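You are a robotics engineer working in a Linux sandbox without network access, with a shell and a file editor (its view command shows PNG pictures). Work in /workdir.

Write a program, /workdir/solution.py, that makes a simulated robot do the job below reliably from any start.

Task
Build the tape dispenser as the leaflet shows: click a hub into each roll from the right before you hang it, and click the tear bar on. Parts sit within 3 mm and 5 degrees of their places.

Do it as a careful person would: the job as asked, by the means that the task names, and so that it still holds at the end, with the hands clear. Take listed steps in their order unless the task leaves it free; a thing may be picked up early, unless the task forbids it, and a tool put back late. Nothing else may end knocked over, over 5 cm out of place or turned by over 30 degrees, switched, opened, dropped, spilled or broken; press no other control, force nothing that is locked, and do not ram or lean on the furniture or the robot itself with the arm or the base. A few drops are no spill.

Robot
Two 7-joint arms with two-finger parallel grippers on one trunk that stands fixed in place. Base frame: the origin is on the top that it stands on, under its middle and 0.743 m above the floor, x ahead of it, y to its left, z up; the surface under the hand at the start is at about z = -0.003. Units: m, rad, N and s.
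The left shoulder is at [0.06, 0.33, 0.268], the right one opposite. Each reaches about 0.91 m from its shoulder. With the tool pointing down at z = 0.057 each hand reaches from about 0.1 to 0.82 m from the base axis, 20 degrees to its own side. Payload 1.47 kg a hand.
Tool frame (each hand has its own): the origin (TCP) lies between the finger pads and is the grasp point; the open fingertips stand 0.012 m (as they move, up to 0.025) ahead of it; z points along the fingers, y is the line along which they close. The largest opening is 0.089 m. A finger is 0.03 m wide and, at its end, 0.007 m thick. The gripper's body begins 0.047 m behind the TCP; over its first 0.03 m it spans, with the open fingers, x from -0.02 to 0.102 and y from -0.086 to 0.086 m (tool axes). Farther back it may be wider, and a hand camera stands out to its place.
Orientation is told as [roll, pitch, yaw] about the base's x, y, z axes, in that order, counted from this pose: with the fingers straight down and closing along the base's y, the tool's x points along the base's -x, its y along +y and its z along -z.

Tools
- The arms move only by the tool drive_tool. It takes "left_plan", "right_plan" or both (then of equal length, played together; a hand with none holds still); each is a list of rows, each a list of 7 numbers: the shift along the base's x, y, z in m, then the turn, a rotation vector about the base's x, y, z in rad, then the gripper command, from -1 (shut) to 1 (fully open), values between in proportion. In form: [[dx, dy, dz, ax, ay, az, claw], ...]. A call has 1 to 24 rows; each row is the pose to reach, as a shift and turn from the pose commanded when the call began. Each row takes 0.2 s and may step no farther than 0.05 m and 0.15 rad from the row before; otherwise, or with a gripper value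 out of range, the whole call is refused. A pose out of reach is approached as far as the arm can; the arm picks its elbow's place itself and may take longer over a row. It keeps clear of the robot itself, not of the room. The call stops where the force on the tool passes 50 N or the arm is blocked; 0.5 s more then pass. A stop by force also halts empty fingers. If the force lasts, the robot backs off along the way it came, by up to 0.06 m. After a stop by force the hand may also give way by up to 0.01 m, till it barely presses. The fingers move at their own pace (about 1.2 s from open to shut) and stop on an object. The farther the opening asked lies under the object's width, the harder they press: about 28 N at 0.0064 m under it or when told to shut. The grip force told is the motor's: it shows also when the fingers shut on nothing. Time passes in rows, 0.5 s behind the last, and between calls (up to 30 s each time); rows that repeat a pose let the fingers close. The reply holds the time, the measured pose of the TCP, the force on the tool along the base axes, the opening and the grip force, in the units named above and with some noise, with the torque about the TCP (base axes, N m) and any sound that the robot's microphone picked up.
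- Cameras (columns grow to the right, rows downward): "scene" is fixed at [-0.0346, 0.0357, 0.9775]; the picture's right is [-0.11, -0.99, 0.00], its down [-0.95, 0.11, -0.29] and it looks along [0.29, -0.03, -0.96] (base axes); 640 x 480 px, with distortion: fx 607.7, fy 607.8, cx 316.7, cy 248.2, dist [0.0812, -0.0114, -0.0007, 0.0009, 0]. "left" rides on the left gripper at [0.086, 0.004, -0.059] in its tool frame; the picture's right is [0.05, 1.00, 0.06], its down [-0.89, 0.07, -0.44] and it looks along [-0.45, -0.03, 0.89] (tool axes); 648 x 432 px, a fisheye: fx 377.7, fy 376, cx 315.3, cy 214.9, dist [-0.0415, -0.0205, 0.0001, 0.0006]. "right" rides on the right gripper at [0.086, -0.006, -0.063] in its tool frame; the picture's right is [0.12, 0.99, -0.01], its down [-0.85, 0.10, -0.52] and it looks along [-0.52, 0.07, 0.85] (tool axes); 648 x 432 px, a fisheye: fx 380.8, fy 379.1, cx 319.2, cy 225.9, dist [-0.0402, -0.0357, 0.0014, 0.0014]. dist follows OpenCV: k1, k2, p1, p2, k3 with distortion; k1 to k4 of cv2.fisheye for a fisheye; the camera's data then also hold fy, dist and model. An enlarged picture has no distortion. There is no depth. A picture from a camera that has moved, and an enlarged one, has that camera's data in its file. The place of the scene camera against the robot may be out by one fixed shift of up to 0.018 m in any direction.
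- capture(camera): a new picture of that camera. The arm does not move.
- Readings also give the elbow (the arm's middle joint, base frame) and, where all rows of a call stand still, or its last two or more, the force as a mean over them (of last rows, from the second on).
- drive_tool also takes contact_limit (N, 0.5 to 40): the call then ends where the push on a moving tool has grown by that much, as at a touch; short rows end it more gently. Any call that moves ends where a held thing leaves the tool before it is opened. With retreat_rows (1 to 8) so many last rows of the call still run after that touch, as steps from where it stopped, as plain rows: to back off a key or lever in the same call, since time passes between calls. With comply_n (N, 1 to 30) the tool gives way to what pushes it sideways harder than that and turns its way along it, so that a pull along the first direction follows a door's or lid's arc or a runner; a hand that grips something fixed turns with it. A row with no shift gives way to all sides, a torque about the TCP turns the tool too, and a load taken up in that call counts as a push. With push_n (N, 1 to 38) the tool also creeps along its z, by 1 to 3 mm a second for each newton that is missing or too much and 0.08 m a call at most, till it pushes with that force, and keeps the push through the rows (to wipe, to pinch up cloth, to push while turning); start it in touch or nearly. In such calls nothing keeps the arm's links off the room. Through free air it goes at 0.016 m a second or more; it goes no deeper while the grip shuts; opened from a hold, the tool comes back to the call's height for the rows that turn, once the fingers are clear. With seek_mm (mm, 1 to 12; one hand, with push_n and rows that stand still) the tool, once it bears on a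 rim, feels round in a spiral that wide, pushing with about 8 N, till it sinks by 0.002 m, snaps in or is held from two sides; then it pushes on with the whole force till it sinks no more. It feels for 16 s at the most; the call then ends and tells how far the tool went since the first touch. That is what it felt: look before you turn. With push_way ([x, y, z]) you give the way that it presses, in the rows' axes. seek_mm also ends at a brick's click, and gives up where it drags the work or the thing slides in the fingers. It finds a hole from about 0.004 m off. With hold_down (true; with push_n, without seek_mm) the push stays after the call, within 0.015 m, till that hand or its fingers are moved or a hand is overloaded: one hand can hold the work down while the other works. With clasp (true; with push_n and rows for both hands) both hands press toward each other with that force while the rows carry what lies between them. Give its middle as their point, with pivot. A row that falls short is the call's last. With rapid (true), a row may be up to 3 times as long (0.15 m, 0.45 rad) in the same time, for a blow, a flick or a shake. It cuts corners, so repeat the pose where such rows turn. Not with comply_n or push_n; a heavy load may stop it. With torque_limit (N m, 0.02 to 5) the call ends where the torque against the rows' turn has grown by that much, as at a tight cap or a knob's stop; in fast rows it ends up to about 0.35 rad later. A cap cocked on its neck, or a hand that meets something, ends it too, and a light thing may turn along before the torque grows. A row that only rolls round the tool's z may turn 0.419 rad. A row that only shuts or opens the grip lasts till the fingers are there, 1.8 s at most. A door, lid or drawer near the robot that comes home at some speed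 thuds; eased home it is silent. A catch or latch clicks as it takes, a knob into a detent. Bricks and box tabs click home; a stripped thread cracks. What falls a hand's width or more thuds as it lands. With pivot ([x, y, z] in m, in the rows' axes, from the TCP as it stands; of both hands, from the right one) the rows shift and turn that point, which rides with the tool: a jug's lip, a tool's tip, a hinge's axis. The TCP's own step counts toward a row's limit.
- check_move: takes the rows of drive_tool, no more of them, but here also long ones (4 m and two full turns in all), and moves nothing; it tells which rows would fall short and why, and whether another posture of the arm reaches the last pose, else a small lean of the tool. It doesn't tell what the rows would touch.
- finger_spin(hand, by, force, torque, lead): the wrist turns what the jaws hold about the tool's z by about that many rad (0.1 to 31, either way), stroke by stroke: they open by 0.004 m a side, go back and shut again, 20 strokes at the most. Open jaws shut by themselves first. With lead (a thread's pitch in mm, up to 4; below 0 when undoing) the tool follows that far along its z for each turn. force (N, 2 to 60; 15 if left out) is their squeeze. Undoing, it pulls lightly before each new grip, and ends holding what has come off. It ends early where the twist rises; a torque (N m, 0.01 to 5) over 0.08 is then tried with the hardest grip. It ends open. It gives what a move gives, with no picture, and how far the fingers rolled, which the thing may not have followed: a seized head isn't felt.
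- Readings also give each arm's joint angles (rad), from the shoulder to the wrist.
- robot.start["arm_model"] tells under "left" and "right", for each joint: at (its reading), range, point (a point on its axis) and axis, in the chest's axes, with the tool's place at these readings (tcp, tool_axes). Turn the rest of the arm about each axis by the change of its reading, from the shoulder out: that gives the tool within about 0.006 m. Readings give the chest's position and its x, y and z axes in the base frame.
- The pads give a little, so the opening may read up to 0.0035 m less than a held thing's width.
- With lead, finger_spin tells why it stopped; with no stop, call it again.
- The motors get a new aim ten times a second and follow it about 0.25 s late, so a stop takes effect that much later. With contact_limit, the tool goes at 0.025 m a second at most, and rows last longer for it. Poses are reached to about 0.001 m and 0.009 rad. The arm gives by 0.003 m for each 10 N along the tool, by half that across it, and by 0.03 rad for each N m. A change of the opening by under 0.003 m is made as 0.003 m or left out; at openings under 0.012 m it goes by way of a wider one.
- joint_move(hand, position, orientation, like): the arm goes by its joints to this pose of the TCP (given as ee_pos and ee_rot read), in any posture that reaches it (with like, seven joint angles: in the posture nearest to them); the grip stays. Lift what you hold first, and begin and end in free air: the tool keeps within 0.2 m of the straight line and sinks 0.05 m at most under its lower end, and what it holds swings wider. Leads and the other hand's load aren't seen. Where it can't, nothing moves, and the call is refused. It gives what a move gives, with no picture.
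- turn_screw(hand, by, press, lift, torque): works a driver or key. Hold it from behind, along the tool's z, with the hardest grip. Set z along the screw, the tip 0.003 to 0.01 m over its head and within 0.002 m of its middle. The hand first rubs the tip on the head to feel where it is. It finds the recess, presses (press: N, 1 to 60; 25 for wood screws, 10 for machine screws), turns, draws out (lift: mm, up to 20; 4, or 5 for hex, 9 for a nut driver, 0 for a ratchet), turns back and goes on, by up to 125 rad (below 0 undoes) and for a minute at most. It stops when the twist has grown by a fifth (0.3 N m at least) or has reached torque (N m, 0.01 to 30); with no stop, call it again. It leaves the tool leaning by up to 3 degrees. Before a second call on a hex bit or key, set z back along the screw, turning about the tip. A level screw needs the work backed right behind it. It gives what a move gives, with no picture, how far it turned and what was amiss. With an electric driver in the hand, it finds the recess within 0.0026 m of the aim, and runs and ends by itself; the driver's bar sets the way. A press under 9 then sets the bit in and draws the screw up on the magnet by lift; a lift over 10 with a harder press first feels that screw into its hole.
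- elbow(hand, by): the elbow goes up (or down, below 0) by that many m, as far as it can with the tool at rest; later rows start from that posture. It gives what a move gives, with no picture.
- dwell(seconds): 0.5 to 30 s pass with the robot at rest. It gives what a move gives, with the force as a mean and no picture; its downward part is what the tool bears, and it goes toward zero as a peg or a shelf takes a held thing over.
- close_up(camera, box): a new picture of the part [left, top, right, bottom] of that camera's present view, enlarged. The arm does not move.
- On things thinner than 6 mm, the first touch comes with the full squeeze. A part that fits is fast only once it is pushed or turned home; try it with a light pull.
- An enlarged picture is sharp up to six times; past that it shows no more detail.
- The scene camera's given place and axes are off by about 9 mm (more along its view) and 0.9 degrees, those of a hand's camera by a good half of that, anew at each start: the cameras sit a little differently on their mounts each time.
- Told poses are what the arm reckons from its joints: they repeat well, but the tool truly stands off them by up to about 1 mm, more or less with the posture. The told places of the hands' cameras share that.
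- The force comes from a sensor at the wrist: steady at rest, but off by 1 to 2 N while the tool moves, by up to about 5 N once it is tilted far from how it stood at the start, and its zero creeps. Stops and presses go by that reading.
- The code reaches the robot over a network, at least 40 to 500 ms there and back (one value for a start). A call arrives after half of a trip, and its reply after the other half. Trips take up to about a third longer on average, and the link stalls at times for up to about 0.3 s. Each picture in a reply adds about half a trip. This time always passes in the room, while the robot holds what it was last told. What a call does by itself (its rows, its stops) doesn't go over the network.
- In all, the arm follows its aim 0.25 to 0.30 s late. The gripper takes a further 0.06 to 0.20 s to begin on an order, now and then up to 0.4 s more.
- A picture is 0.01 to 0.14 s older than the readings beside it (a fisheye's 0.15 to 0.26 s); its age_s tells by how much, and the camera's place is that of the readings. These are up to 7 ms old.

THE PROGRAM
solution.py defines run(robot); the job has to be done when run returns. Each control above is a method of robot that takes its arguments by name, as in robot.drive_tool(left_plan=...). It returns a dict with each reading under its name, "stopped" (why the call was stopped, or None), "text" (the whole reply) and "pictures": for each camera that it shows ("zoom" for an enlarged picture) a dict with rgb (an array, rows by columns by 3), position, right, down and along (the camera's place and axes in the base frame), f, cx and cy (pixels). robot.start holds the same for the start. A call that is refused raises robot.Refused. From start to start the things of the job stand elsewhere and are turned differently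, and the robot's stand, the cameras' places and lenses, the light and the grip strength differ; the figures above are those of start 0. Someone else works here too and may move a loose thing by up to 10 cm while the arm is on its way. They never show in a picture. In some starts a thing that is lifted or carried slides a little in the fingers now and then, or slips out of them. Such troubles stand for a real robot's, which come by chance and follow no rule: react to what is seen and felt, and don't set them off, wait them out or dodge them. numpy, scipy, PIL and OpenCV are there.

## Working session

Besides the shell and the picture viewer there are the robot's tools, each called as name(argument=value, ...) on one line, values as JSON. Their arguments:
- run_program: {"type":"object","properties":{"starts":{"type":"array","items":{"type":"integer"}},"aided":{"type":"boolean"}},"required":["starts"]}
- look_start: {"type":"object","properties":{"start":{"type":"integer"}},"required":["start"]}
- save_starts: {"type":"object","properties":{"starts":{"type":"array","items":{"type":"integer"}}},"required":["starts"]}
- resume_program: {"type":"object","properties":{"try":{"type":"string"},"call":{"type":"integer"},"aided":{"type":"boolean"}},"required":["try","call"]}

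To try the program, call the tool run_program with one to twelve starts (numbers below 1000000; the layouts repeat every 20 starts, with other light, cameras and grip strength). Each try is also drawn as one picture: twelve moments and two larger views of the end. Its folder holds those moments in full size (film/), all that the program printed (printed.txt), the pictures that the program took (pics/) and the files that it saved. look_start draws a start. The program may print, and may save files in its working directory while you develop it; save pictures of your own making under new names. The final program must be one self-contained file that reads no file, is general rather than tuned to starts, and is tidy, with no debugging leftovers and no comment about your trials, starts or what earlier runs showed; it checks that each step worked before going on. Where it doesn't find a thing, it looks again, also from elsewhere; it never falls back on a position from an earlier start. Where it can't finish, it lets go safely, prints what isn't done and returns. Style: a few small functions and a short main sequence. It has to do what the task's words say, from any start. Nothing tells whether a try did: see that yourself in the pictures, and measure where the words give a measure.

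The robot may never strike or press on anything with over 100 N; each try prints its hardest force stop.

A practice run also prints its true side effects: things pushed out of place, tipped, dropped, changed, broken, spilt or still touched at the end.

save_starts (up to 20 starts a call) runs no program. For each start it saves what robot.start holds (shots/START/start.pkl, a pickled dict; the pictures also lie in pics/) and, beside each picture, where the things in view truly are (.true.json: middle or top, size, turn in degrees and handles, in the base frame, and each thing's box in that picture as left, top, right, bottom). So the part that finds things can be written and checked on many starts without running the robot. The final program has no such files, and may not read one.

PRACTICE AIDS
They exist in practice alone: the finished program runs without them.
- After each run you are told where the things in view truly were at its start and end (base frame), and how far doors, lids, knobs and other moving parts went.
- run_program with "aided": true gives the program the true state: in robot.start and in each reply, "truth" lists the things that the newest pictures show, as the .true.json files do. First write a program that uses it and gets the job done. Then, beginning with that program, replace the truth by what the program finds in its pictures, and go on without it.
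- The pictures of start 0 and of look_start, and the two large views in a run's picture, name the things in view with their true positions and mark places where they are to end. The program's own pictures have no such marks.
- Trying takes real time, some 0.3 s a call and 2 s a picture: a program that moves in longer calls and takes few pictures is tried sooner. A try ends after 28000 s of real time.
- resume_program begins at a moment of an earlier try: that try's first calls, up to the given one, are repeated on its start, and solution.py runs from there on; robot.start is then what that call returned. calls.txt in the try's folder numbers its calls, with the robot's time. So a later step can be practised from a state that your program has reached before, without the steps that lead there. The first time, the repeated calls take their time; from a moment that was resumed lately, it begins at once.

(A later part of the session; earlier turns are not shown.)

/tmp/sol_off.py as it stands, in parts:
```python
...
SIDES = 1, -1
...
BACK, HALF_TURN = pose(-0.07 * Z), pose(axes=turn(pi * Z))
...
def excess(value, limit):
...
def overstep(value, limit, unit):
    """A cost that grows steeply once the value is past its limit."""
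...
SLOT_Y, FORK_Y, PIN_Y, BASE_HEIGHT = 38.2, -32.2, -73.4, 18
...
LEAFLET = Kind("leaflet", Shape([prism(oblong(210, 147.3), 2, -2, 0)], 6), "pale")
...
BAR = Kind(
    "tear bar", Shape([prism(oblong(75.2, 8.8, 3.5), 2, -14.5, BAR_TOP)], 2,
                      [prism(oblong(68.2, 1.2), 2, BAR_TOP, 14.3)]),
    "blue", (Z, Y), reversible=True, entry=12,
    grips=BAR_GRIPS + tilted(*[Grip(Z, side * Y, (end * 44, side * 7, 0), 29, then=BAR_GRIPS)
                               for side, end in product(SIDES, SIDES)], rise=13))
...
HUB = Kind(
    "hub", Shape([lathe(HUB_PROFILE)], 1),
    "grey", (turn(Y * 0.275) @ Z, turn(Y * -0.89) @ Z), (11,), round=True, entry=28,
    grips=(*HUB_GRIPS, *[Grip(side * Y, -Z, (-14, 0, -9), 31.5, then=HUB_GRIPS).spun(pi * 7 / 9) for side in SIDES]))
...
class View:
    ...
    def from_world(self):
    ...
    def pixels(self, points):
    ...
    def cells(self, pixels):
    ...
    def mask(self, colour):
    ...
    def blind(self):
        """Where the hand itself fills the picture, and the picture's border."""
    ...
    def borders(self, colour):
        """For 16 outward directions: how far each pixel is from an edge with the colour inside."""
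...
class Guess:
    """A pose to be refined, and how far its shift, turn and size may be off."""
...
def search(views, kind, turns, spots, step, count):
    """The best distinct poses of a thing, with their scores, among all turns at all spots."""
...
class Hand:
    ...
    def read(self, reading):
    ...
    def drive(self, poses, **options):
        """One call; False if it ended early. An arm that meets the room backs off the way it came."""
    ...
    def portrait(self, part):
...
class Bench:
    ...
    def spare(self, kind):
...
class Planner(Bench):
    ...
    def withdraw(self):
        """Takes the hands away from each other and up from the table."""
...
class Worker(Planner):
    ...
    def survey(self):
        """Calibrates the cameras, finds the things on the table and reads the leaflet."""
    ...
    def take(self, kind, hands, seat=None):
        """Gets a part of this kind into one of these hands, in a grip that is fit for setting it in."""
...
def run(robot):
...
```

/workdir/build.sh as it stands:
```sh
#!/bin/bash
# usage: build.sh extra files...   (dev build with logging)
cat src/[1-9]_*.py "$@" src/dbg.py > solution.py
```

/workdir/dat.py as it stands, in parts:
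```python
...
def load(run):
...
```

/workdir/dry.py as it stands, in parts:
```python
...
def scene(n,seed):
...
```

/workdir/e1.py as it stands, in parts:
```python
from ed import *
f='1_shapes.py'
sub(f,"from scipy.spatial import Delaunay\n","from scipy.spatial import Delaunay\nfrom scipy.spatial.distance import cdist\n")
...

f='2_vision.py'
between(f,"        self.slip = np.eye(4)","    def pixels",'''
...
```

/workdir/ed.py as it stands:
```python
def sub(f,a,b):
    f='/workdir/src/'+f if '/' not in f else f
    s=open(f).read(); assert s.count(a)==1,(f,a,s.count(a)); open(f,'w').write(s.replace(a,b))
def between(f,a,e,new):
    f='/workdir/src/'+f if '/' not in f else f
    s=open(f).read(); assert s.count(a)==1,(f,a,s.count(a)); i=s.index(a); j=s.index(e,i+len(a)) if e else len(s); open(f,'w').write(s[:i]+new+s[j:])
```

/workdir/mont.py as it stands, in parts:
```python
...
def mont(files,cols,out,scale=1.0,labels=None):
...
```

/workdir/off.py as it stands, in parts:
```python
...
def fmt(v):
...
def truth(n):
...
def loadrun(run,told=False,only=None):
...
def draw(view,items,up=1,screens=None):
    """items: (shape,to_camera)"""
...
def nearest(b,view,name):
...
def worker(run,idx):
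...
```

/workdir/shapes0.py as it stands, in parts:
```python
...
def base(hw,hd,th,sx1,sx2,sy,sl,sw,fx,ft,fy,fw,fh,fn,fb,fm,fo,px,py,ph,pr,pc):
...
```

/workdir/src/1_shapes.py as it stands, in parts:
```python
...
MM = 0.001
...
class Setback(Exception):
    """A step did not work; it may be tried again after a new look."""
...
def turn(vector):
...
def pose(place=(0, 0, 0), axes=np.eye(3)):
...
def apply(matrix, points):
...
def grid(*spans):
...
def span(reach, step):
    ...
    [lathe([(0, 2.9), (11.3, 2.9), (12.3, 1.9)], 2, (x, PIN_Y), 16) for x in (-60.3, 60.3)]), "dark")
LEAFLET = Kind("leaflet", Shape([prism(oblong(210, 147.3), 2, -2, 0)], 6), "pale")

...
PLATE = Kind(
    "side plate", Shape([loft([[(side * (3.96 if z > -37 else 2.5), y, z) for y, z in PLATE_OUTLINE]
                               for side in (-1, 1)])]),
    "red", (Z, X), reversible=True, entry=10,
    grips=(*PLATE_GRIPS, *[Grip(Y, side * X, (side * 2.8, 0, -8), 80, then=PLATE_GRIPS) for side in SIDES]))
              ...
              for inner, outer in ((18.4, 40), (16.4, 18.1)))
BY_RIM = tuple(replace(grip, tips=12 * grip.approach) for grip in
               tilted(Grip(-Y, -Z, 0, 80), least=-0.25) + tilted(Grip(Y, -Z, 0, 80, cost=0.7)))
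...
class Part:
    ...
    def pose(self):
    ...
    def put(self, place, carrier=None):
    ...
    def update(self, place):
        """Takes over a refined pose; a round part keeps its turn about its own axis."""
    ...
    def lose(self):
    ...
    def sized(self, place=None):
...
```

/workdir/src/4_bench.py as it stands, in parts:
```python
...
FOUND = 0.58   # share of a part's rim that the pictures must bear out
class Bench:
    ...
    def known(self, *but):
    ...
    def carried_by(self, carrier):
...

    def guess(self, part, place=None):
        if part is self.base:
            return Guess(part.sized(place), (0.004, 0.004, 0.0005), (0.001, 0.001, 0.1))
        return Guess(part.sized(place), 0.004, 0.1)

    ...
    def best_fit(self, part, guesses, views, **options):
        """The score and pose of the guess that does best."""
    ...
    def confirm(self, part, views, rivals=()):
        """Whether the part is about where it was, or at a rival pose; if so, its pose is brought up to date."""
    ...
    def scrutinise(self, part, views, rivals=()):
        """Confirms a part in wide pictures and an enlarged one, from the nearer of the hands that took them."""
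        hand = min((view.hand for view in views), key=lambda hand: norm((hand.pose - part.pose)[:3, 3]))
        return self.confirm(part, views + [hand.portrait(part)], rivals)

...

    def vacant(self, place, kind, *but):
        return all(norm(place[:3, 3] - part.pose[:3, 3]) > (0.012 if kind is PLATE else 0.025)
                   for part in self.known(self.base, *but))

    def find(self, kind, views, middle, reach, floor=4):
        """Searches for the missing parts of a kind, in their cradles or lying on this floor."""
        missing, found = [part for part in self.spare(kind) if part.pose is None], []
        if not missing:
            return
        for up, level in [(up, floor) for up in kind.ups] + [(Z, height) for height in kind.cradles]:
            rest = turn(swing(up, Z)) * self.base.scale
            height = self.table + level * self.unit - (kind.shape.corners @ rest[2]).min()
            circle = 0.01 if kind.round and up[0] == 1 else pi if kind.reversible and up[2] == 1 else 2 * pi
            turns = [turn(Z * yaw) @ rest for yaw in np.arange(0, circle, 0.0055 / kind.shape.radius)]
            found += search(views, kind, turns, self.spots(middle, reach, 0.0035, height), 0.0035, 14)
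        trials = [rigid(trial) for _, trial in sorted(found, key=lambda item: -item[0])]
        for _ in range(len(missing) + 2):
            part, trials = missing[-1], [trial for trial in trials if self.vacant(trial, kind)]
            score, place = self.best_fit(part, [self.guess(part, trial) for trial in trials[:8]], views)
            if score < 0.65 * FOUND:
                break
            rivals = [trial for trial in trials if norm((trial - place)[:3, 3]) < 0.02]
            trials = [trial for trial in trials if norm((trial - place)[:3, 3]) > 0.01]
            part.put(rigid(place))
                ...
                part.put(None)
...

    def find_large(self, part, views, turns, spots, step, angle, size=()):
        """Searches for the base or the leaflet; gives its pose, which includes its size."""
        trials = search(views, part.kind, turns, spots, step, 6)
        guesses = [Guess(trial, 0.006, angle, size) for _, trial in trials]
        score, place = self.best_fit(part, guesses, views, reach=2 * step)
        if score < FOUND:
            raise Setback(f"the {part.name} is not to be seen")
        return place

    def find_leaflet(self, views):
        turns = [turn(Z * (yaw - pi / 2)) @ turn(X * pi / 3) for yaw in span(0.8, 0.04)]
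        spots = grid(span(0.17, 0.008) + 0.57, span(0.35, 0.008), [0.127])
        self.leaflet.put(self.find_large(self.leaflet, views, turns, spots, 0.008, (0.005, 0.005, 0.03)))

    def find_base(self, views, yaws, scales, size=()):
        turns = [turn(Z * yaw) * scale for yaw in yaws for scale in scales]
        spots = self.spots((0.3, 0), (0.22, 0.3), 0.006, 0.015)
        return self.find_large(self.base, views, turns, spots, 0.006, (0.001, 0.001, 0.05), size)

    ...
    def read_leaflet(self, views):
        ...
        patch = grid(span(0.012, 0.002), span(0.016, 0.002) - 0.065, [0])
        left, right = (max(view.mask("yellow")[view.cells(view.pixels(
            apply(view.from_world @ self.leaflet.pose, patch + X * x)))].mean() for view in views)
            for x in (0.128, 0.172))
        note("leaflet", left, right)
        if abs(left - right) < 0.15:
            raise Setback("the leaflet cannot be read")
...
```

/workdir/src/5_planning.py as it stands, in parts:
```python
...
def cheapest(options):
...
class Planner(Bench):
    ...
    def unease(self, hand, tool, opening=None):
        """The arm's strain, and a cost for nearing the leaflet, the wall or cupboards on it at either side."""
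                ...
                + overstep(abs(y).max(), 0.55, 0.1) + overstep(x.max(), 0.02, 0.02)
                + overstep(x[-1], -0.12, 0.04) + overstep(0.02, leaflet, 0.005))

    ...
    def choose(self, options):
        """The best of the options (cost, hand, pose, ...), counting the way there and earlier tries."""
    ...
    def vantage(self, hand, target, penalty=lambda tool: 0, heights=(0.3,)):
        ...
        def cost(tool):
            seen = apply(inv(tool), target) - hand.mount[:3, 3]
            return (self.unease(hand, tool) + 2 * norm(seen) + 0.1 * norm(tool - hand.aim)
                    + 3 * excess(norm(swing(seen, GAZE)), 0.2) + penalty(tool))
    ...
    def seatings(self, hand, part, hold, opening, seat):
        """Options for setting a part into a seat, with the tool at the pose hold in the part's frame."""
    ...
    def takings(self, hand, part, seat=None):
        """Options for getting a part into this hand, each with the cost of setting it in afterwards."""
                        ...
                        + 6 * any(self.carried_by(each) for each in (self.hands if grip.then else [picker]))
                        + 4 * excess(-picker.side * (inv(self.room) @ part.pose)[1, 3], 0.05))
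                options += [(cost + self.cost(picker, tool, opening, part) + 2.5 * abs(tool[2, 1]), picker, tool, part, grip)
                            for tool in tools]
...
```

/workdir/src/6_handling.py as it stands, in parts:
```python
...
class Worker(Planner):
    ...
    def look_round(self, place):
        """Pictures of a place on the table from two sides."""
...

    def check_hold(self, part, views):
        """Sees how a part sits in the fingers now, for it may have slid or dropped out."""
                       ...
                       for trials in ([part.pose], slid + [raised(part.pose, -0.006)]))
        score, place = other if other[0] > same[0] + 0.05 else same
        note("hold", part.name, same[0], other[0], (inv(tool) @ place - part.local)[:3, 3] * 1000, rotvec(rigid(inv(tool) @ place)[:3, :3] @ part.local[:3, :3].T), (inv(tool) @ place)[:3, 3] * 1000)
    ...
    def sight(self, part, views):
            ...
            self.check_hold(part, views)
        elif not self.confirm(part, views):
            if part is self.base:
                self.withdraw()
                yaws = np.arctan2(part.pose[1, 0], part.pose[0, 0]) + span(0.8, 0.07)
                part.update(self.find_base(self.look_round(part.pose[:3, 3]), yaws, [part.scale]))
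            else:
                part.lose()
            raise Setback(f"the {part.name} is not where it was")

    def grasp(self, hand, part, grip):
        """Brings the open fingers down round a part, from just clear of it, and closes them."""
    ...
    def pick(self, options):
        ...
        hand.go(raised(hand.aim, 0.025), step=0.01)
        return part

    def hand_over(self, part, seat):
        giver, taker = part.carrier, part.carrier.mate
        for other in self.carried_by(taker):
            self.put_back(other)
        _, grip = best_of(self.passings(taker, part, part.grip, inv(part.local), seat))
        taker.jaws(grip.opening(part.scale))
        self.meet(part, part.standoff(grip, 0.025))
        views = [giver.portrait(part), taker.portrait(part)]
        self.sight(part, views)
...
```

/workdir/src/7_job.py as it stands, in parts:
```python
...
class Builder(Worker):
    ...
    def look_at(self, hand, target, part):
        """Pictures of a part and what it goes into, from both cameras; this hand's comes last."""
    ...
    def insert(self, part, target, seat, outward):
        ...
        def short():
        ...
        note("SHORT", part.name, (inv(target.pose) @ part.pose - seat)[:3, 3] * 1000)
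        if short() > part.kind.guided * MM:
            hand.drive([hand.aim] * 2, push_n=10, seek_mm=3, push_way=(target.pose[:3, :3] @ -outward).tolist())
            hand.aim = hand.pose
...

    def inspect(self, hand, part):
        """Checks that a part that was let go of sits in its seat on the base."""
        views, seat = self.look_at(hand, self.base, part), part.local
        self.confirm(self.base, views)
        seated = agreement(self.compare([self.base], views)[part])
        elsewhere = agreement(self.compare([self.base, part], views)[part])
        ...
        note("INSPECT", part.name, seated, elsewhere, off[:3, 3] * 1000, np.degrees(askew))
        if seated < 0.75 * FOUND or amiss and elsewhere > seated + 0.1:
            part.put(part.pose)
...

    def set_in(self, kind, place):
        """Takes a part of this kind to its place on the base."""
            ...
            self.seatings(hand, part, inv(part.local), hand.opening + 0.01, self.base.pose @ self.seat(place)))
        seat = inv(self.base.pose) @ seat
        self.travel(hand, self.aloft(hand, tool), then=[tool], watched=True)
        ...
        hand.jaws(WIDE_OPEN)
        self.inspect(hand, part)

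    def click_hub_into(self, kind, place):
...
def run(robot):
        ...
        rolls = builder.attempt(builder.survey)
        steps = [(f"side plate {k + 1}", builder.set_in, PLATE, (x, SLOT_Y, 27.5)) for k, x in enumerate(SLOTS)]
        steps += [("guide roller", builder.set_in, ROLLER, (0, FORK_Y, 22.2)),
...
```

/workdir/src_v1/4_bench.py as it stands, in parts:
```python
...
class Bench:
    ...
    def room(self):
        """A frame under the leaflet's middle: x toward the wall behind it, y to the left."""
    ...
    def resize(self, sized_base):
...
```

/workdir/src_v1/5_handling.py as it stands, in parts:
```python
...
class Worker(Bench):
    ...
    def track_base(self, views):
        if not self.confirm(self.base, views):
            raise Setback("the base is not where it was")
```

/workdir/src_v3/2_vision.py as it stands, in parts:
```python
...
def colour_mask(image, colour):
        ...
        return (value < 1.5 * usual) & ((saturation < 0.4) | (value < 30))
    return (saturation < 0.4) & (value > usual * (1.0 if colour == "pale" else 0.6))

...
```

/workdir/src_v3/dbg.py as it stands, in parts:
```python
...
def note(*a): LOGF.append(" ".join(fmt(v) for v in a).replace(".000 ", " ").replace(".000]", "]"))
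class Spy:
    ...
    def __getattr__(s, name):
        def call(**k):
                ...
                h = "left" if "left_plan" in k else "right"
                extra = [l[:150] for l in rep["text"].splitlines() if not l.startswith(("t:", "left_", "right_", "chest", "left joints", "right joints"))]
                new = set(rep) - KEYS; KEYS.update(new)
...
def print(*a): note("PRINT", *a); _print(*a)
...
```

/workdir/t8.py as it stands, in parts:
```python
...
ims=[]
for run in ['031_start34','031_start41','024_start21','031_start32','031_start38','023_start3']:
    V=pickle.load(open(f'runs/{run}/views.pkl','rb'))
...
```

View /workdir/v/a.png

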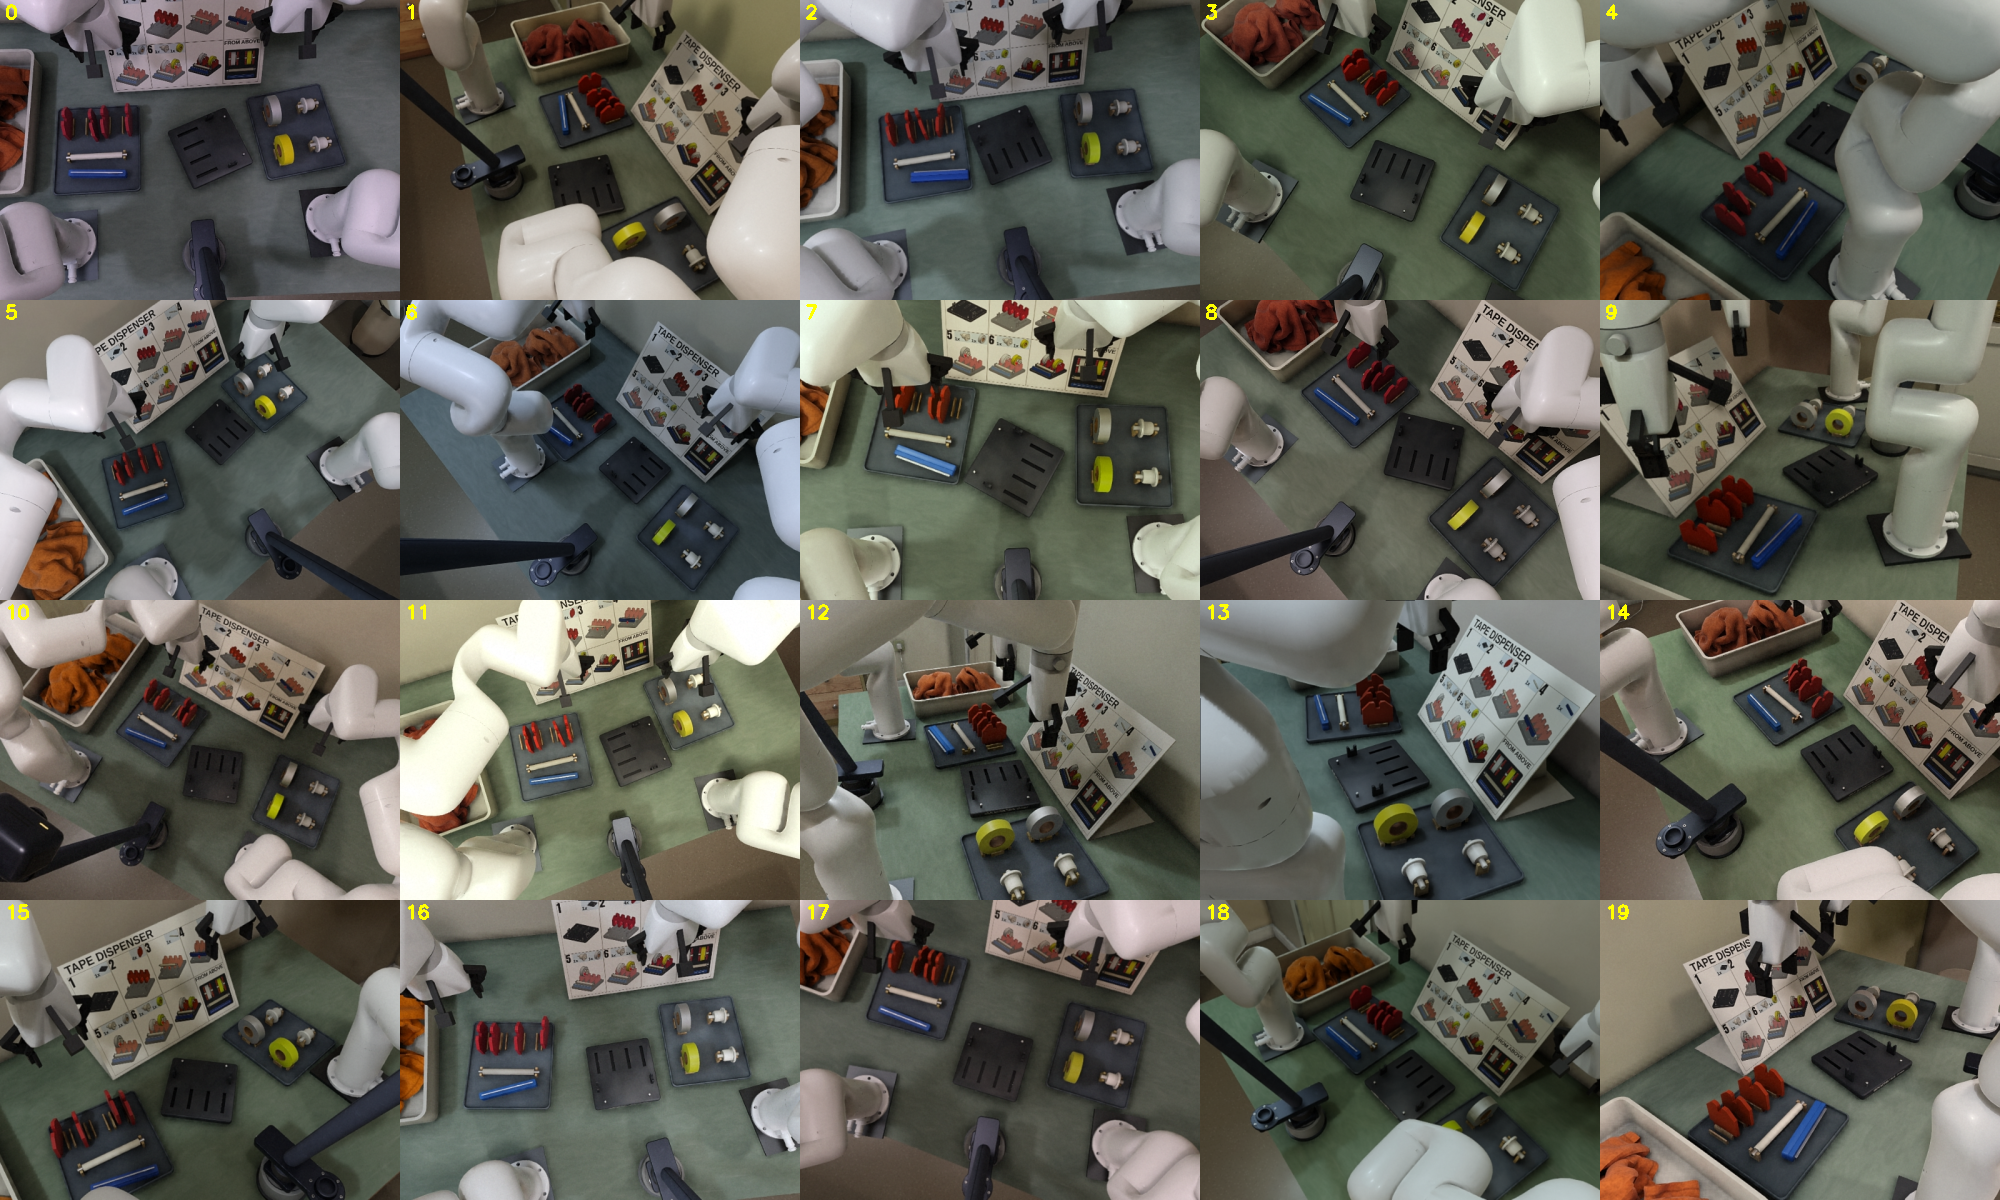

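```bash
cd /workdir && rm v/a.png; sed -i "s/,'031_start38','023_start3'//" t8.py && python3 t8.py && ls v/a.png
```

```text
v/a.png
```

View /workdir/v/a.png

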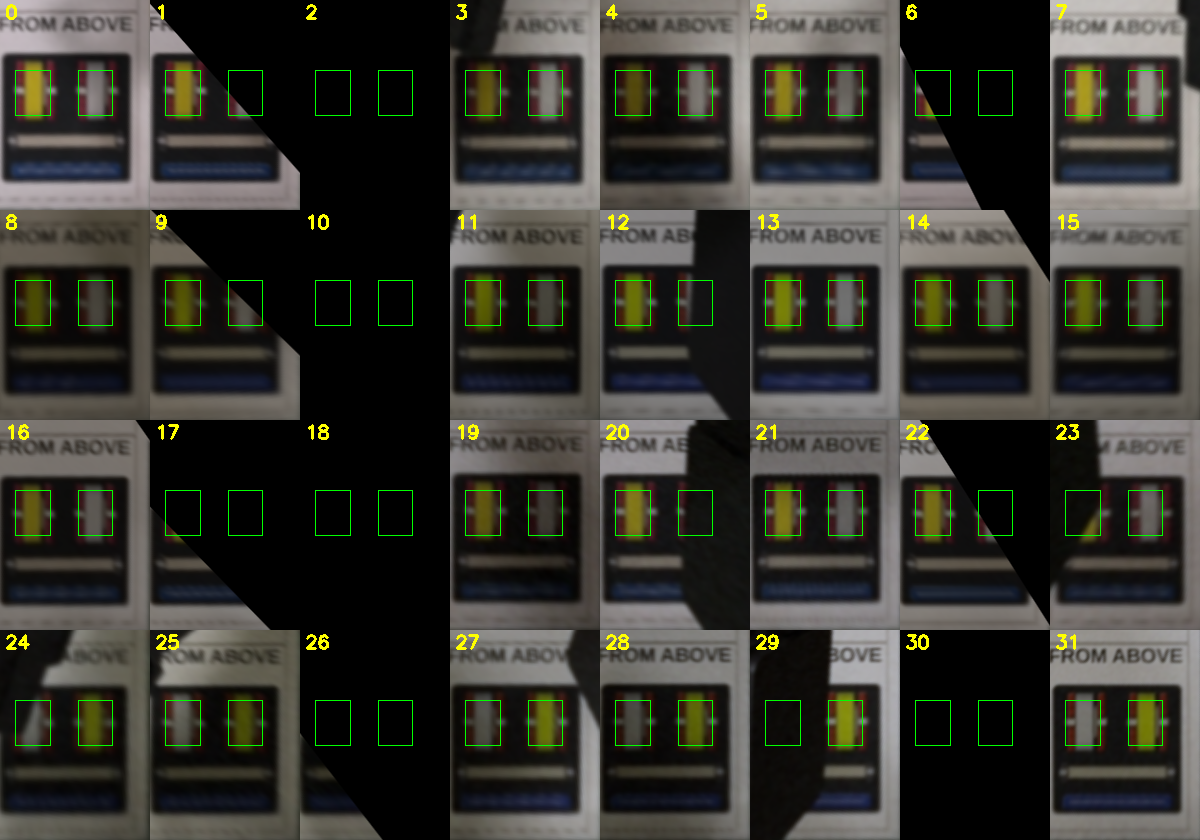

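```bash
cd /workdir && cp -r src src_v4 && cat > e2.py <<'E'
from ed import *
# leaflet reading
between('4_bench.py','        left, right = (max(view.mask("yellow")','        note("leaflet"','''        left, right = (sum((view.mask("yellow") & ~view.blind())[view.cells(view.pixels(
            apply(view.from_world @ self.leaflet.pose, patch + X * x)))].mean() for view in views)
            for x in (0.128, 0.172))
''')
sub('4_bench.py','if abs(left - right) < 0.15:','if max(left, right) < 0.4 + 3 * min(left, right):')
# large things
between('4_bench.py','    def find_large(','    def find_base(','''    def find_large(self, part, views, turns, spots, step, angle, size=()):
        """Searches for the base or the leaflet; gives its pose, which includes its size."""
        trials = [trial for _, trial in search(views, part.kind, turns, spots, step, 8)]
        for reach in (2 * step, step):
            guesses = [Guess(trial, 0.006, angle, size) for trial in trials]
            score, place = self.best_fit(part, guesses, views, reach=reach)
            trials = [pose(step * way) @ place for way in (0 * X, X, Y, -X, -Y)]
        if score < FOUND + 0.15 * (part is self.leaflet):
            raise Setback(f"the {part.name} is not to be seen")
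        return place

    def find_leaflet(self, views):
        turns = [turn(Z * (yaw - pi / 2)) @ turn(X * pi / 3) for yaw in span(0.8, 0.04)]
        spots = grid(span(0.17, 0.008) + 0.57, span(0.35, 0.008), (0.121, 0.133))
        self.leaflet.put(self.find_large(self.leaflet, views, turns, spots, 0.008, (0.005, 0.005, 0.03)))

''')
between('4_bench.py','    def vacant(','    def find(','''    def vacant(self, place, kind, *but):
        """Whether a part can be here: over the table, before the leaflet and apart from the other parts."""
        corners = apply(self.base.sized(place), kind.shape.corners)
        x, _, z = apply(inv(self.leaflet.pose), corners).T
        return (corners[:, 2].min() > self.table - 0.004 and not any((abs(x) < 0.21) & (z < -0.002))
                and all(norm((place - part.pose)[:3, 3]) > (0.012 if kind is PLATE else 0.025)
                        for part in self.known(self.base, *but)))

''')
sub('1_shapes.py','tips=12 * grip.approach)','tips=12 * grip.approach + 2 * X)')
sub('6_handling.py','other[0] > same[0] + 0.05','other[0] > same[0] + 0.1')
between('6_handling.py','        elif not self.confirm(part, views):','    def grasp(','''        elif not self.confirm(part, views):
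            if part is self.base:
                self.seek_base()
            else:
                part.lose()
            raise Setback(f"the {part.name} is not where it was")

''')
sub('6_handling.py','    def check_hold(','''    def seek_base(self):
        """Finds the base after it has been moved; gives the pictures taken of it."""
        self.withdraw()
        views, was = self.look_round(self.base.pose[:3, 3]), self.base.pose
        self.base.update(self.find_base(views, np.arctan2(was[1, 0], was[0, 0]) + span(0.8, 0.07), [self.base.scale]))
        return views + [views[-1].hand.portrait(self.base)]

    def check_hold(''')
between('7_job.py','        if short() > part.kind.guided * MM:\n            hand.drive','        if short() > part.kind.guided * MM:\n            hand.move','''        for feeling in ({}, {"seek_mm": 3.5}):
            if short() > part.kind.guided * MM:
                hand.drive([hand.aim] * 4, push_n=10, push_way=(target.pose[:3, :3] @ -outward).tolist(), **feeling)
                hand.aim = hand.pose
                note("SOUGHT", part.name, (inv(target.pose) @ part.pose - seat)[:3, 3] * 1000, feeling)
''')
between('7_job.py','        self.confirm(self.base, views)\n','        seated = ','''        if not self.confirm(self.base, views):
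            views = self.seek_base()
''')
sub('7_job.py','if seated < 0.75 * FOUND or amiss and','if max(seated, elsewhere) < 0.8 * FOUND or amiss and')
E
python3 e2.py && cat > t9.py <<'E'
from off import *
from multiprocessing import Pool
def one(run):
    b,views=loadrun(run,only=range(7)); 
    V=pickle.load(open(f'runs/{run}/views.pkl','rb'))
    for v in V[6:14]:
        h=b.left if v['hand']=='left' else b.right; h.mount=v['mount']; h.balance=v['balance']
    out=[]; S.note=lambda *a: out.append(' '.join(fmt(v) for v in a)); t=time.time()
    try: b.find_leaflet(views[:6])
    except Setback as e: out.append(str(e))
    return run,out,round(time.time()-t), b.leaflet.pose is not None and b.leaflet.pose[:3,3]
with Pool(6) as p:
    for r in p.imap(one,['031_start34','031_start41','031_start32','024_start24']): print(*r)
E
python3 t9.py; nproc
```

```text
031_start34 ['fits leaflet [0.631 0.603 0.585 0.475 0.514 0.491 0.479 0.216]', 'fits leaflet [0.646 0.539 0.436 0.535 0.805]'] 6 [ 0.558 -0.115  0.124]
031_start41 ['fits leaflet [0.924 0.730 0.604 0.410 0.543 0.475 0.526 0.293]', 'fits leaflet [0.926 0.925 0.637 0.467 0.762]'] 6 [ 0.529 -0.16   0.128]
031_start32 ['fits leaflet [0.874 0.660 0.611 0.597 0.327 0.438 0.317 0.383]', 'fits leaflet [0.841 0.839 0.718 0.458 0.692]'] 6 [ 0.59  -0.018  0.13 ]
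024_start24 ['fits leaflet [0.690 0.628 0.593 0.603 0.262 0.412 0.659 0.410]', 'fits leaflet [0.683 0.855 0.530 0.823 0.705]'] 6 [0.563 0.119 0.131]
2
```

```bash
cd /workdir && cat > t9.py <<'E'
from off import *
from multiprocessing import Pool
def one(run):
    b,views=loadrun(run,only=range(7)); n=int(run.split('start')[1])%20
    V=pickle.load(open(f'runs/{run}/views.pkl','rb'))
    for v in V[6:14]:
        h=b.left if v['hand']=='left' else b.right; h.mount=v['mount']; h.balance=v['balance']
    T=np.array([t for t in truth(n) if 'leaflet' in t['name']][0]['centre'])
    out=[]; S.note=lambda *a: None; bf=b.best_fit
    def spy(part,guesses,views,**o):
        r=[bf(part,[g],views,**o) for g in guesses]
        out.append(' '.join(f"{s:.2f}:"+','.join(str(round(x)) for x in (p[:3,3]-T)*1000) for s,p in r if s>0.5)); return max(r,key=lambda x:x[0])
    b.best_fit=spy
    try: b.find_leaflet(views[:6])
    except Setback as e: out.append(str(e))
    return run[4:],T[2],' | '.join(out)
with Pool(2) as p:
    for r in p.imap(one,sorted(x[5:] for x in glob.glob('runs/031*')+glob.glob('runs/024*'))): print(*r)
E
python3 t9.py
```

```text
start21 0.126 0.88:-18,-5,-11 0.73:-29,-108,3 0.94:-23,1,3 0.60:-14,107,-5 0.55:-8,209,-6 0.55:162,3,10 | 0.94:-23,1,3 0.87:-16,1,5 0.69:-22,8,2 0.54:-28,2,0 0.82:-21,-7,-2
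start22 0.132 0.93:-22,2,2 0.65:-28,-105,1 0.65:-34,-209,1 0.57:-16,113,1 | 0.93:-22,2,2 0.86:-17,2,8 0.68:-22,9,1 0.67:-22,-5,1
start23 0.125 0.90:-22,6,1 0.60:10,111,-6 0.59:28,209,4 0.65:-30,-4,10 0.52:-75,-199,2 0.53:-16,38,5 | 0.90:-23,6,1 0.91:-18,5,9 0.63:-20,14,2 0.53:-26,7,-5 0.66:-23,-1,-1
start24 0.127 0.69:-22,-3,6 0.63:-44,103,6 0.59:-7,-112,7 0.60:-57,205,-3 0.66:-23,-20,8 | 0.68:-23,-2,7 0.86:-15,-3,4 0.53:-21,6,4 0.82:-26,-4,8 0.71:-24,-12,8
start26 0.129 0.88:-24,-2,1 0.63:-29,207,1 0.67:-29,111,6 | 0.88:-24,-2,1 0.89:-16,0,4 0.69:-24,6,0 0.59:-23,-8,0
start49 0.124 0.90:-21,12,0 0.58:37,103,-4 0.53:90,191,-3 | 0.90:-21,12,0 0.68:-12,10,1 0.83:-15,16,-4 0.82:-21,12,0 0.85:-21,11,0
start32 0.127 0.87:-25,-4,5 0.66:-7,-12,-6 0.61:-10,-114,7 0.60:-58,203,7 | 0.84:-24,-4,3 0.84:-17,-3,8 0.72:-28,4,8 0.69:-26,-12,9
start34 0.128 0.63:-18,9,-7 0.60:-35,-105,6 0.59:-45,-108,5 0.51:-60,-203,3 | 0.65:-18,9,-9 0.54:-11,7,-6 0.54:-25,3,-8 0.80:-21,3,-4
start35 0.124 0.90:-24,3,4 0.68:-33,-107,7 0.62:-39,-208,8 0.55:-19,107,8 0.53:-31,-66,9 | 0.92:-24,3,2 0.94:-17,2,6 0.73:-25,12,8 0.74:-26,-7,8
start38 0.125 0.88:-25,-3,6 0.68:-10,-11,-4 0.62:-19,-113,8 0.53:-33,102,8 | 0.87:-22,-3,1 0.87:-18,-3,9 0.72:-27,4,8 0.77:-26,-11,8
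start41 0.126 0.92:-23,2,2 0.73:-31,-109,9 0.60:-19,113,8 0.54:-16,210,8 0.53:-15,106,-2 | 0.93:-23,2,2 0.93:-15,-1,4 0.64:-22,9,1 0.76:-22,-6,0
start69 0.124 0.93:-21,12,-1 0.59:35,104,-2 0.53:-75,-79,-3 0.55:86,190,7 0.51:19,78,-2 | 0.93:-21,12,-1 0.73:-14,12,0 0.80:-16,18,-4 0.58:-25,13,-6 0.56:-25,5,-2
```

```bash
cd /workdir && cat > e2.py <<'E'
from ed import *
between('4_bench.py','        trials = [trial for _, trial in search(views, part.kind, turns, spots, step, 8)]','        if score < FOUND + 0.15','''        trials = [trial for _, trial in search(views, part.kind, turns, spots, step, 6)]
        trials += [pose(way * step / 2) @ trial for trial in trials[:2] for way in grid(SIDES, SIDES, SIDES)]
        guesses = [Guess(trial, 0.006, angle, size) for trial in trials]
        score, place = self.best_fit(part, guesses, views, reach=1.5 * step)
''')
sub('4_bench.py','(0.121, 0.133))','[0.127])')
E
python3 e2.py; sed -i 's/for s,p in r if s>0.5/for s,p in sorted(r,key=lambda x:-x[0])[:5]/' t9.py; python3 t9.py
```

```text
start21 0.126 0.95:-22,0,1 0.95:-22,0,1 0.94:-23,1,3 0.92:-23,0,4 0.91:-22,0,-1
start22 0.132 0.93:-22,2,1 0.87:-19,1,-6 0.86:-19,1,-6 0.81:-12,-1,-2 0.80:-13,0,0
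start23 0.125 0.90:-23,6,2 0.90:-22,6,1 0.90:-23,6,2 0.90:-23,6,2 0.90:-23,6,2
start24 0.127 0.90:-22,-3,-1 0.90:-22,-3,-1 0.90:-22,-3,-1 0.89:-22,-4,0 0.86:-22,-2,0
start26 0.129 0.88:-24,-2,1 0.88:-24,-2,1 0.88:-24,-2,1 0.88:-24,-2,1 0.88:-24,-2,1
start49 0.124 0.91:-21,12,3 0.91:-22,12,3 0.90:-21,12,0 0.90:-21,12,0 0.88:-21,13,1
start32 0.127 0.88:-23,-4,1 0.88:-23,-4,1 0.88:-23,-4,1 0.86:-15,0,4 0.82:-18,-3,9
start34 0.128 0.61:-43,-104,3 0.59:-42,-103,1 0.58:-44,-108,3 0.57:-40,-102,-2 0.56:-42,-106,1 | the leaflet is not to be seen
start35 0.124 0.93:-24,3,2 0.91:-23,3,0 0.90:-24,3,1 0.90:-24,3,4 0.89:-24,3,1
start38 0.125 0.91:-22,-3,1 0.90:-17,-3,9 0.90:-22,-3,0 0.89:-12,-3,0 0.87:-17,-3,7
start41 0.126 0.92:-23,2,2 0.92:-23,2,2 0.92:-23,2,2 0.92:-23,2,2 0.92:-22,2,2
start69 0.124 0.93:-21,12,-1 0.93:-21,12,-1 0.93:-21,12,-1 0.93:-21,12,-1 0.93:-21,12,-1
```

```bash
cd /workdir && python3 -c "
from off import *
run='031_start34'
b,views=worker(run,[0,1,2,3,4,5,14]); views=views[:6]
for v in views: v.hand.mount=[w for w in pickle.load(open(f'runs/{run}/views.pkl','rb'))[12:] if w['hand']==v.hand.name][0]['mount']
ims=[]
for v in views:
    im=draw(v,[(LEAFLET.shape,v.from_world@b.leaflet.pose)]); im[v.borders('pale').min(0)==0]=(0,0,255); ims.append(cv2.resize(im,None,fx=.7,fy=.7,interpolation=cv2.INTER_AREA))
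mont(ims,3,'v/a.png',1)
"
```

```text
(no output)
```

View /workdir/v/a.png

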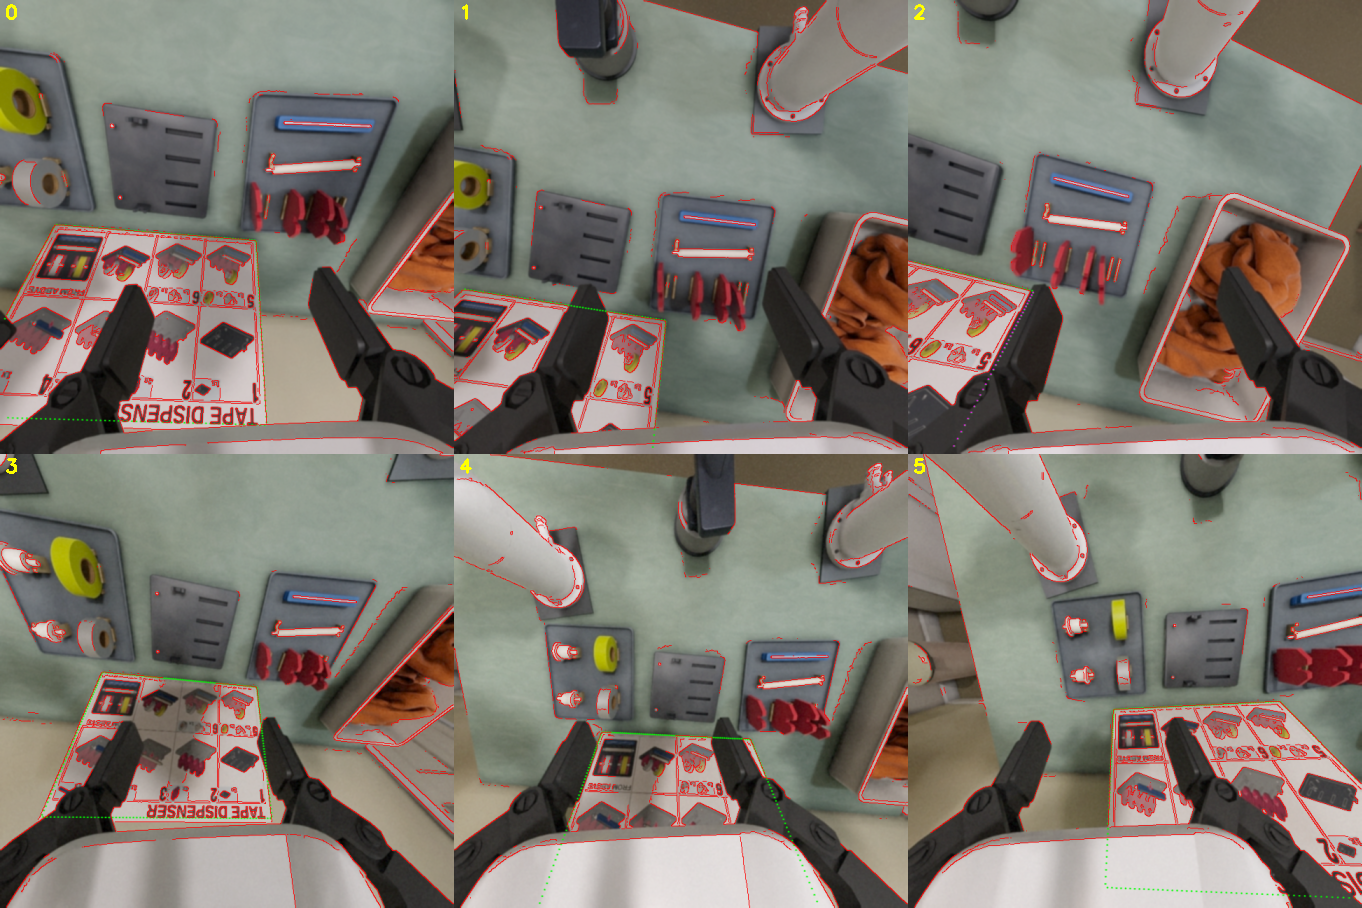

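```bash
cd /workdir && cat > e2.py <<'E'
from ed import *
sub('1_shapes.py',', 6), "pale")',', 6), "grey")')
sub('2_vision.py','(value > usual * (1.0 if colour == "pale" else 0.6))','(value > 0.6 * usual)')
E
python3 e2.py; sed -i 's/\[:5\]/[:3]/' t9.py; python3 t9.py
```

```text
start21 0.126 0.96:-22,0,1 0.96:-22,0,1 0.94:-23,1,3
start22 0.132 0.94:-22,2,2 0.94:-22,2,1 0.94:-22,2,1
start23 0.125 0.94:-23,6,2 0.94:-22,6,1 0.94:-23,6,2
start24 0.127 0.91:-22,-3,-1 0.91:-22,-3,-1 0.91:-22,-3,-1
start26 0.129 0.89:-24,-2,1 0.89:-24,-2,1 0.89:-24,-2,1
start49 0.124 0.92:-22,12,3 0.91:-21,12,3 0.91:-21,12,0
start32 0.127 0.93:-23,-4,1 0.93:-23,-4,1 0.93:-23,-4,1
start34 0.128 0.92:-23,4,1 0.92:-23,4,1 0.92:-23,4,1
start35 0.124 0.93:-24,3,2 0.92:-23,3,0 0.92:-24,3,1
start38 0.125 0.93:-22,-3,1 0.92:-22,-3,0 0.91:-17,-3,9
start41 0.126 0.93:-23,2,2 0.93:-23,2,2 0.93:-23,2,2
start69 0.124 0.94:-21,12,-1 0.94:-21,12,-1 0.94:-21,12,-1
```

```bash
cd /workdir && cat > e2.py <<'E'
from ed import *
sub('5_planning.py','''(inv(self.room) @ part.pose)[1, 3], 0.05))''','''(inv(self.room) @ part.pose)[1, 3], 0.05)
                        + overstep(0.3, norm(part.pose[:2, 3] - picker.mate.shoulder[:2]), 0.06))''')
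sub('5_planning.py','return (self.unease(hand, tool) + 2 * norm(seen) + 0.1 * norm(tool - hand.aim)','return (self.unease(hand, tool) + 2 * norm(seen) + 4 * tool[2, 3] + 0.1 * norm(tool - hand.aim)')
sub('5_planning.py','overstep(x[-1], -0.12, 0.04)','overstep(x[-1], excess(z[-1], 0.32) - 0.12, 0.04)')
between('7_job.py','    def inspect(self, hand, part):','        if not self.confirm(self.base, views):','''    def inspect(self, part):
        """Checks that a part that was let go of sits in its seat on the base."""
        views, seat = self.look_at(self.nearest(part, self.hands), self.base, part), part.local
''')
sub('4_bench.py','''        hand = min((view.hand for view in views), key=lambda hand: norm((hand.pose - part.pose)[:3, 3]))
''','''        hand = self.nearest(part, [view.hand for view in views])
''')
sub('4_bench.py','    def guess(','''    def nearest(self, part, hands):
        return min(hands, key=lambda hand: norm((hand.pose - part.pose)[:3, 3]))

    def guess(''')
between('7_job.py','    def set_in(','        seat = inv(self.base.pose) @ seat','''    def set_in(self, kind, seat):
        """Takes a part of this kind to its seat on the base, and lets go of it there."""
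        part = self.take(kind, self.hands, self.base.pose @ seat)
        hand = part.carrier
        _, tool, seat = self.choose(
            self.seatings(hand, part, inv(part.local), hand.opening + 0.01, self.base.pose @ seat))
''')
sub('7_job.py','''        self.inspect(hand, part)
''','''        return part

    def fill(self, kind, place):
        """Sees to it that a part of this kind sits at this place. The bar's proof is its click."""
        seat = self.seat(place)
        there = [part for part in self.carried_by(self.base) if norm((part.local - seat)[:3, 3]) < 0.01]
        part = there[0] if there else self.set_in(kind, seat)
        if kind is not BAR:
            self.inspect(part)
''')
s=open('src/7_job.py').read().replace('builder.set_in','builder.fill'); open('src/7_job.py','w').write(s)
sub('dbg.py','"left joints", "right joints"','"left joints", "right joints", "head"')
E
python3 e2.py; ./build.sh; python3 dry.py "[0]" "[9,4,8,11,13,16,19,1,12,18]"
```

```text
9/0 rows 1913 54s Lrol25 Rrol80 Lhub43 Lrol80 Rhub43  yellow roll=6.4  yellow roll=6.3  yellow roll=6.6  silver roll=19.2
   9/0 cup 0.007 ('hub of the silver roll', 'r', 'meet', 217)
   9/0 arms 0.145 ('hub of the silver roll', 'l', 'withdraw', 206)
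   !! hub of the silver roll:Setback: no hand gets there.
4/0 rows 1762 28s Lrol80 Rhub43 Lrol80 Rhub43 
8/0 rows 1576 26s Lrol80 Rhub43 Rrol25 Lrol80 Rhub43 
11/0 rows 1645 26s Lrol80 Rhub43 Lrol80 Rhub43 
13/0 rows 1639 28s Lrol80 Rhub43 Lrol80 Rhub43 
16/0 rows 1623 27s Lrol80 Rhub43 Lrol80 Rhub43 
19/0 rows 1794 31s Rrol80 Lhub43 Lrol80 Rhub43 
1/0 rows 1953 31s Rrol25 Lrol80 Rhub43 Rhub32 Lhub43 Rrol80 
12/0 rows 1872 30s Lrol80 Rhub43 Lrol80 Rhub43 
18/0 rows 1710 29s Lrol80 Rhub43 Rhub32 Lhub43 Rrol80 
```

```bash
cd /workdir && cat > t10.py <<'E'
import sys; from dry import *
n=int(sys.argv[1]); QUIET[0]=True
b=scene(n,int(sys.argv[2])); b.survey()
print('base',b.base.pose[:3,3],b.base.pose[:3,0])
for kind,x in zip(b.order,(-45.8,40.8)):
    roll=b.spare(kind)[0]; seat=b.base.pose@b.seat((x,SLOT_Y,51))
    if roll.pose[:3,0]@b.room[:3,1]<0: roll.put(roll.pose@HALF_TURN)
    for h in b.hands:
        o=b.takings(h,roll,seat)
        print(kind.name,roll.pose[:2,3],h.name,[round(cheapest([x for x in o if x[-1].passes==k]),1) for k in (0,1)])
for hub in b.spare(HUB):
    for h in b.hands:
        o=b.takings(h,hub); print('hub',hub.pose[:2,3],h.name,[round(cheapest([x for x in o if x[-1].passes==k]),1) for k in (0,1)])
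E
python3 t10.py 9 0; cp -r src /tmp/src_now; cp src_v4/5_planning.py src/; python3 t10.py 9 0; cp /tmp/src_now/5_planning.py src/
```

```text
base [0.193 0.109 0.009] [-0.857 -0.515  0.   ]
yellow roll [ 0.13  -0.074] left [np.float64(10.3), np.float64(19.8)]
yellow roll [ 0.13  -0.074] right [np.float64(15.7), np.float64(3.4)]
silver roll [ 0.227 -0.133] left [np.float64(1.7), np.float64(6.3)]
silver roll [ 0.227 -0.133] right [np.float64(4.3), np.float64(4.2)]
hub [ 0.175 -0.22 ] left [np.float64(8.9), np.float64(41.2)]
hub [ 0.175 -0.22 ] right [np.float64(10.1), np.float64(24.0)]
hub [ 0.079 -0.16 ] left [np.float64(6.4), np.float64(32.1)]
hub [ 0.079 -0.16 ] right [np.float64(19.8), np.float64(21.3)]
base [0.193 0.109 0.009] [-0.857 -0.515  0.   ]
yellow roll [ 0.13  -0.074] left [np.float64(9.9), np.float64(19.8)]
yellow roll [ 0.13  -0.074] right [np.float64(15.7), np.float64(3.1)]
silver roll [ 0.227 -0.133] left [np.float64(1.3), np.float64(6.3)]
silver roll [ 0.227 -0.133] right [np.float64(4.3), np.float64(3.8)]
hub [ 0.175 -0.22 ] left [np.float64(3.4), np.float64(41.2)]
hub [ 0.175 -0.22 ] right [np.float64(10.1), np.float64(18.5)]
hub [ 0.079 -0.16 ] left [np.float64(1.8), np.float64(32.1)]
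hub [ 0.079 -0.16 ] right [np.float64(19.8), np.float64(16.7)]
```

```bash
cd /workdir && cat > e2.py <<'E'
from ed import *
sub('5_planning.py','''(inv(self.room) @ part.pose)[1, 3], 0.05)
                        + overstep(0.3, norm(part.pose[:2, 3] - picker.mate.shoulder[:2]), 0.06))''','''(inv(self.room) @ part.pose)[1, 3], 0.05))''')
E
python3 e2.py; ./build.sh; python3 dry.py "[0]" "[9,8,1,18]"
```

```text
9/0 rows 2101 61s Lrol25 Rrol80 Lhub43 Lrol25 Rrol80 Lhub43  yellow roll=6.3  yellow roll=6.6
8/0 rows 1533 27s Lrol80 Rhub43 Lrol80 Rhub43 
1/0 rows 1953 31s Rrol25 Lrol80 Rhub43 Rhub32 Lhub43 Rrol80 
18/0 rows 1618 28s Lrol80 Rhub43 Rrol80 Lhub43  yellow roll=6.2  yellow roll=5.3  yellow roll=10.2
```

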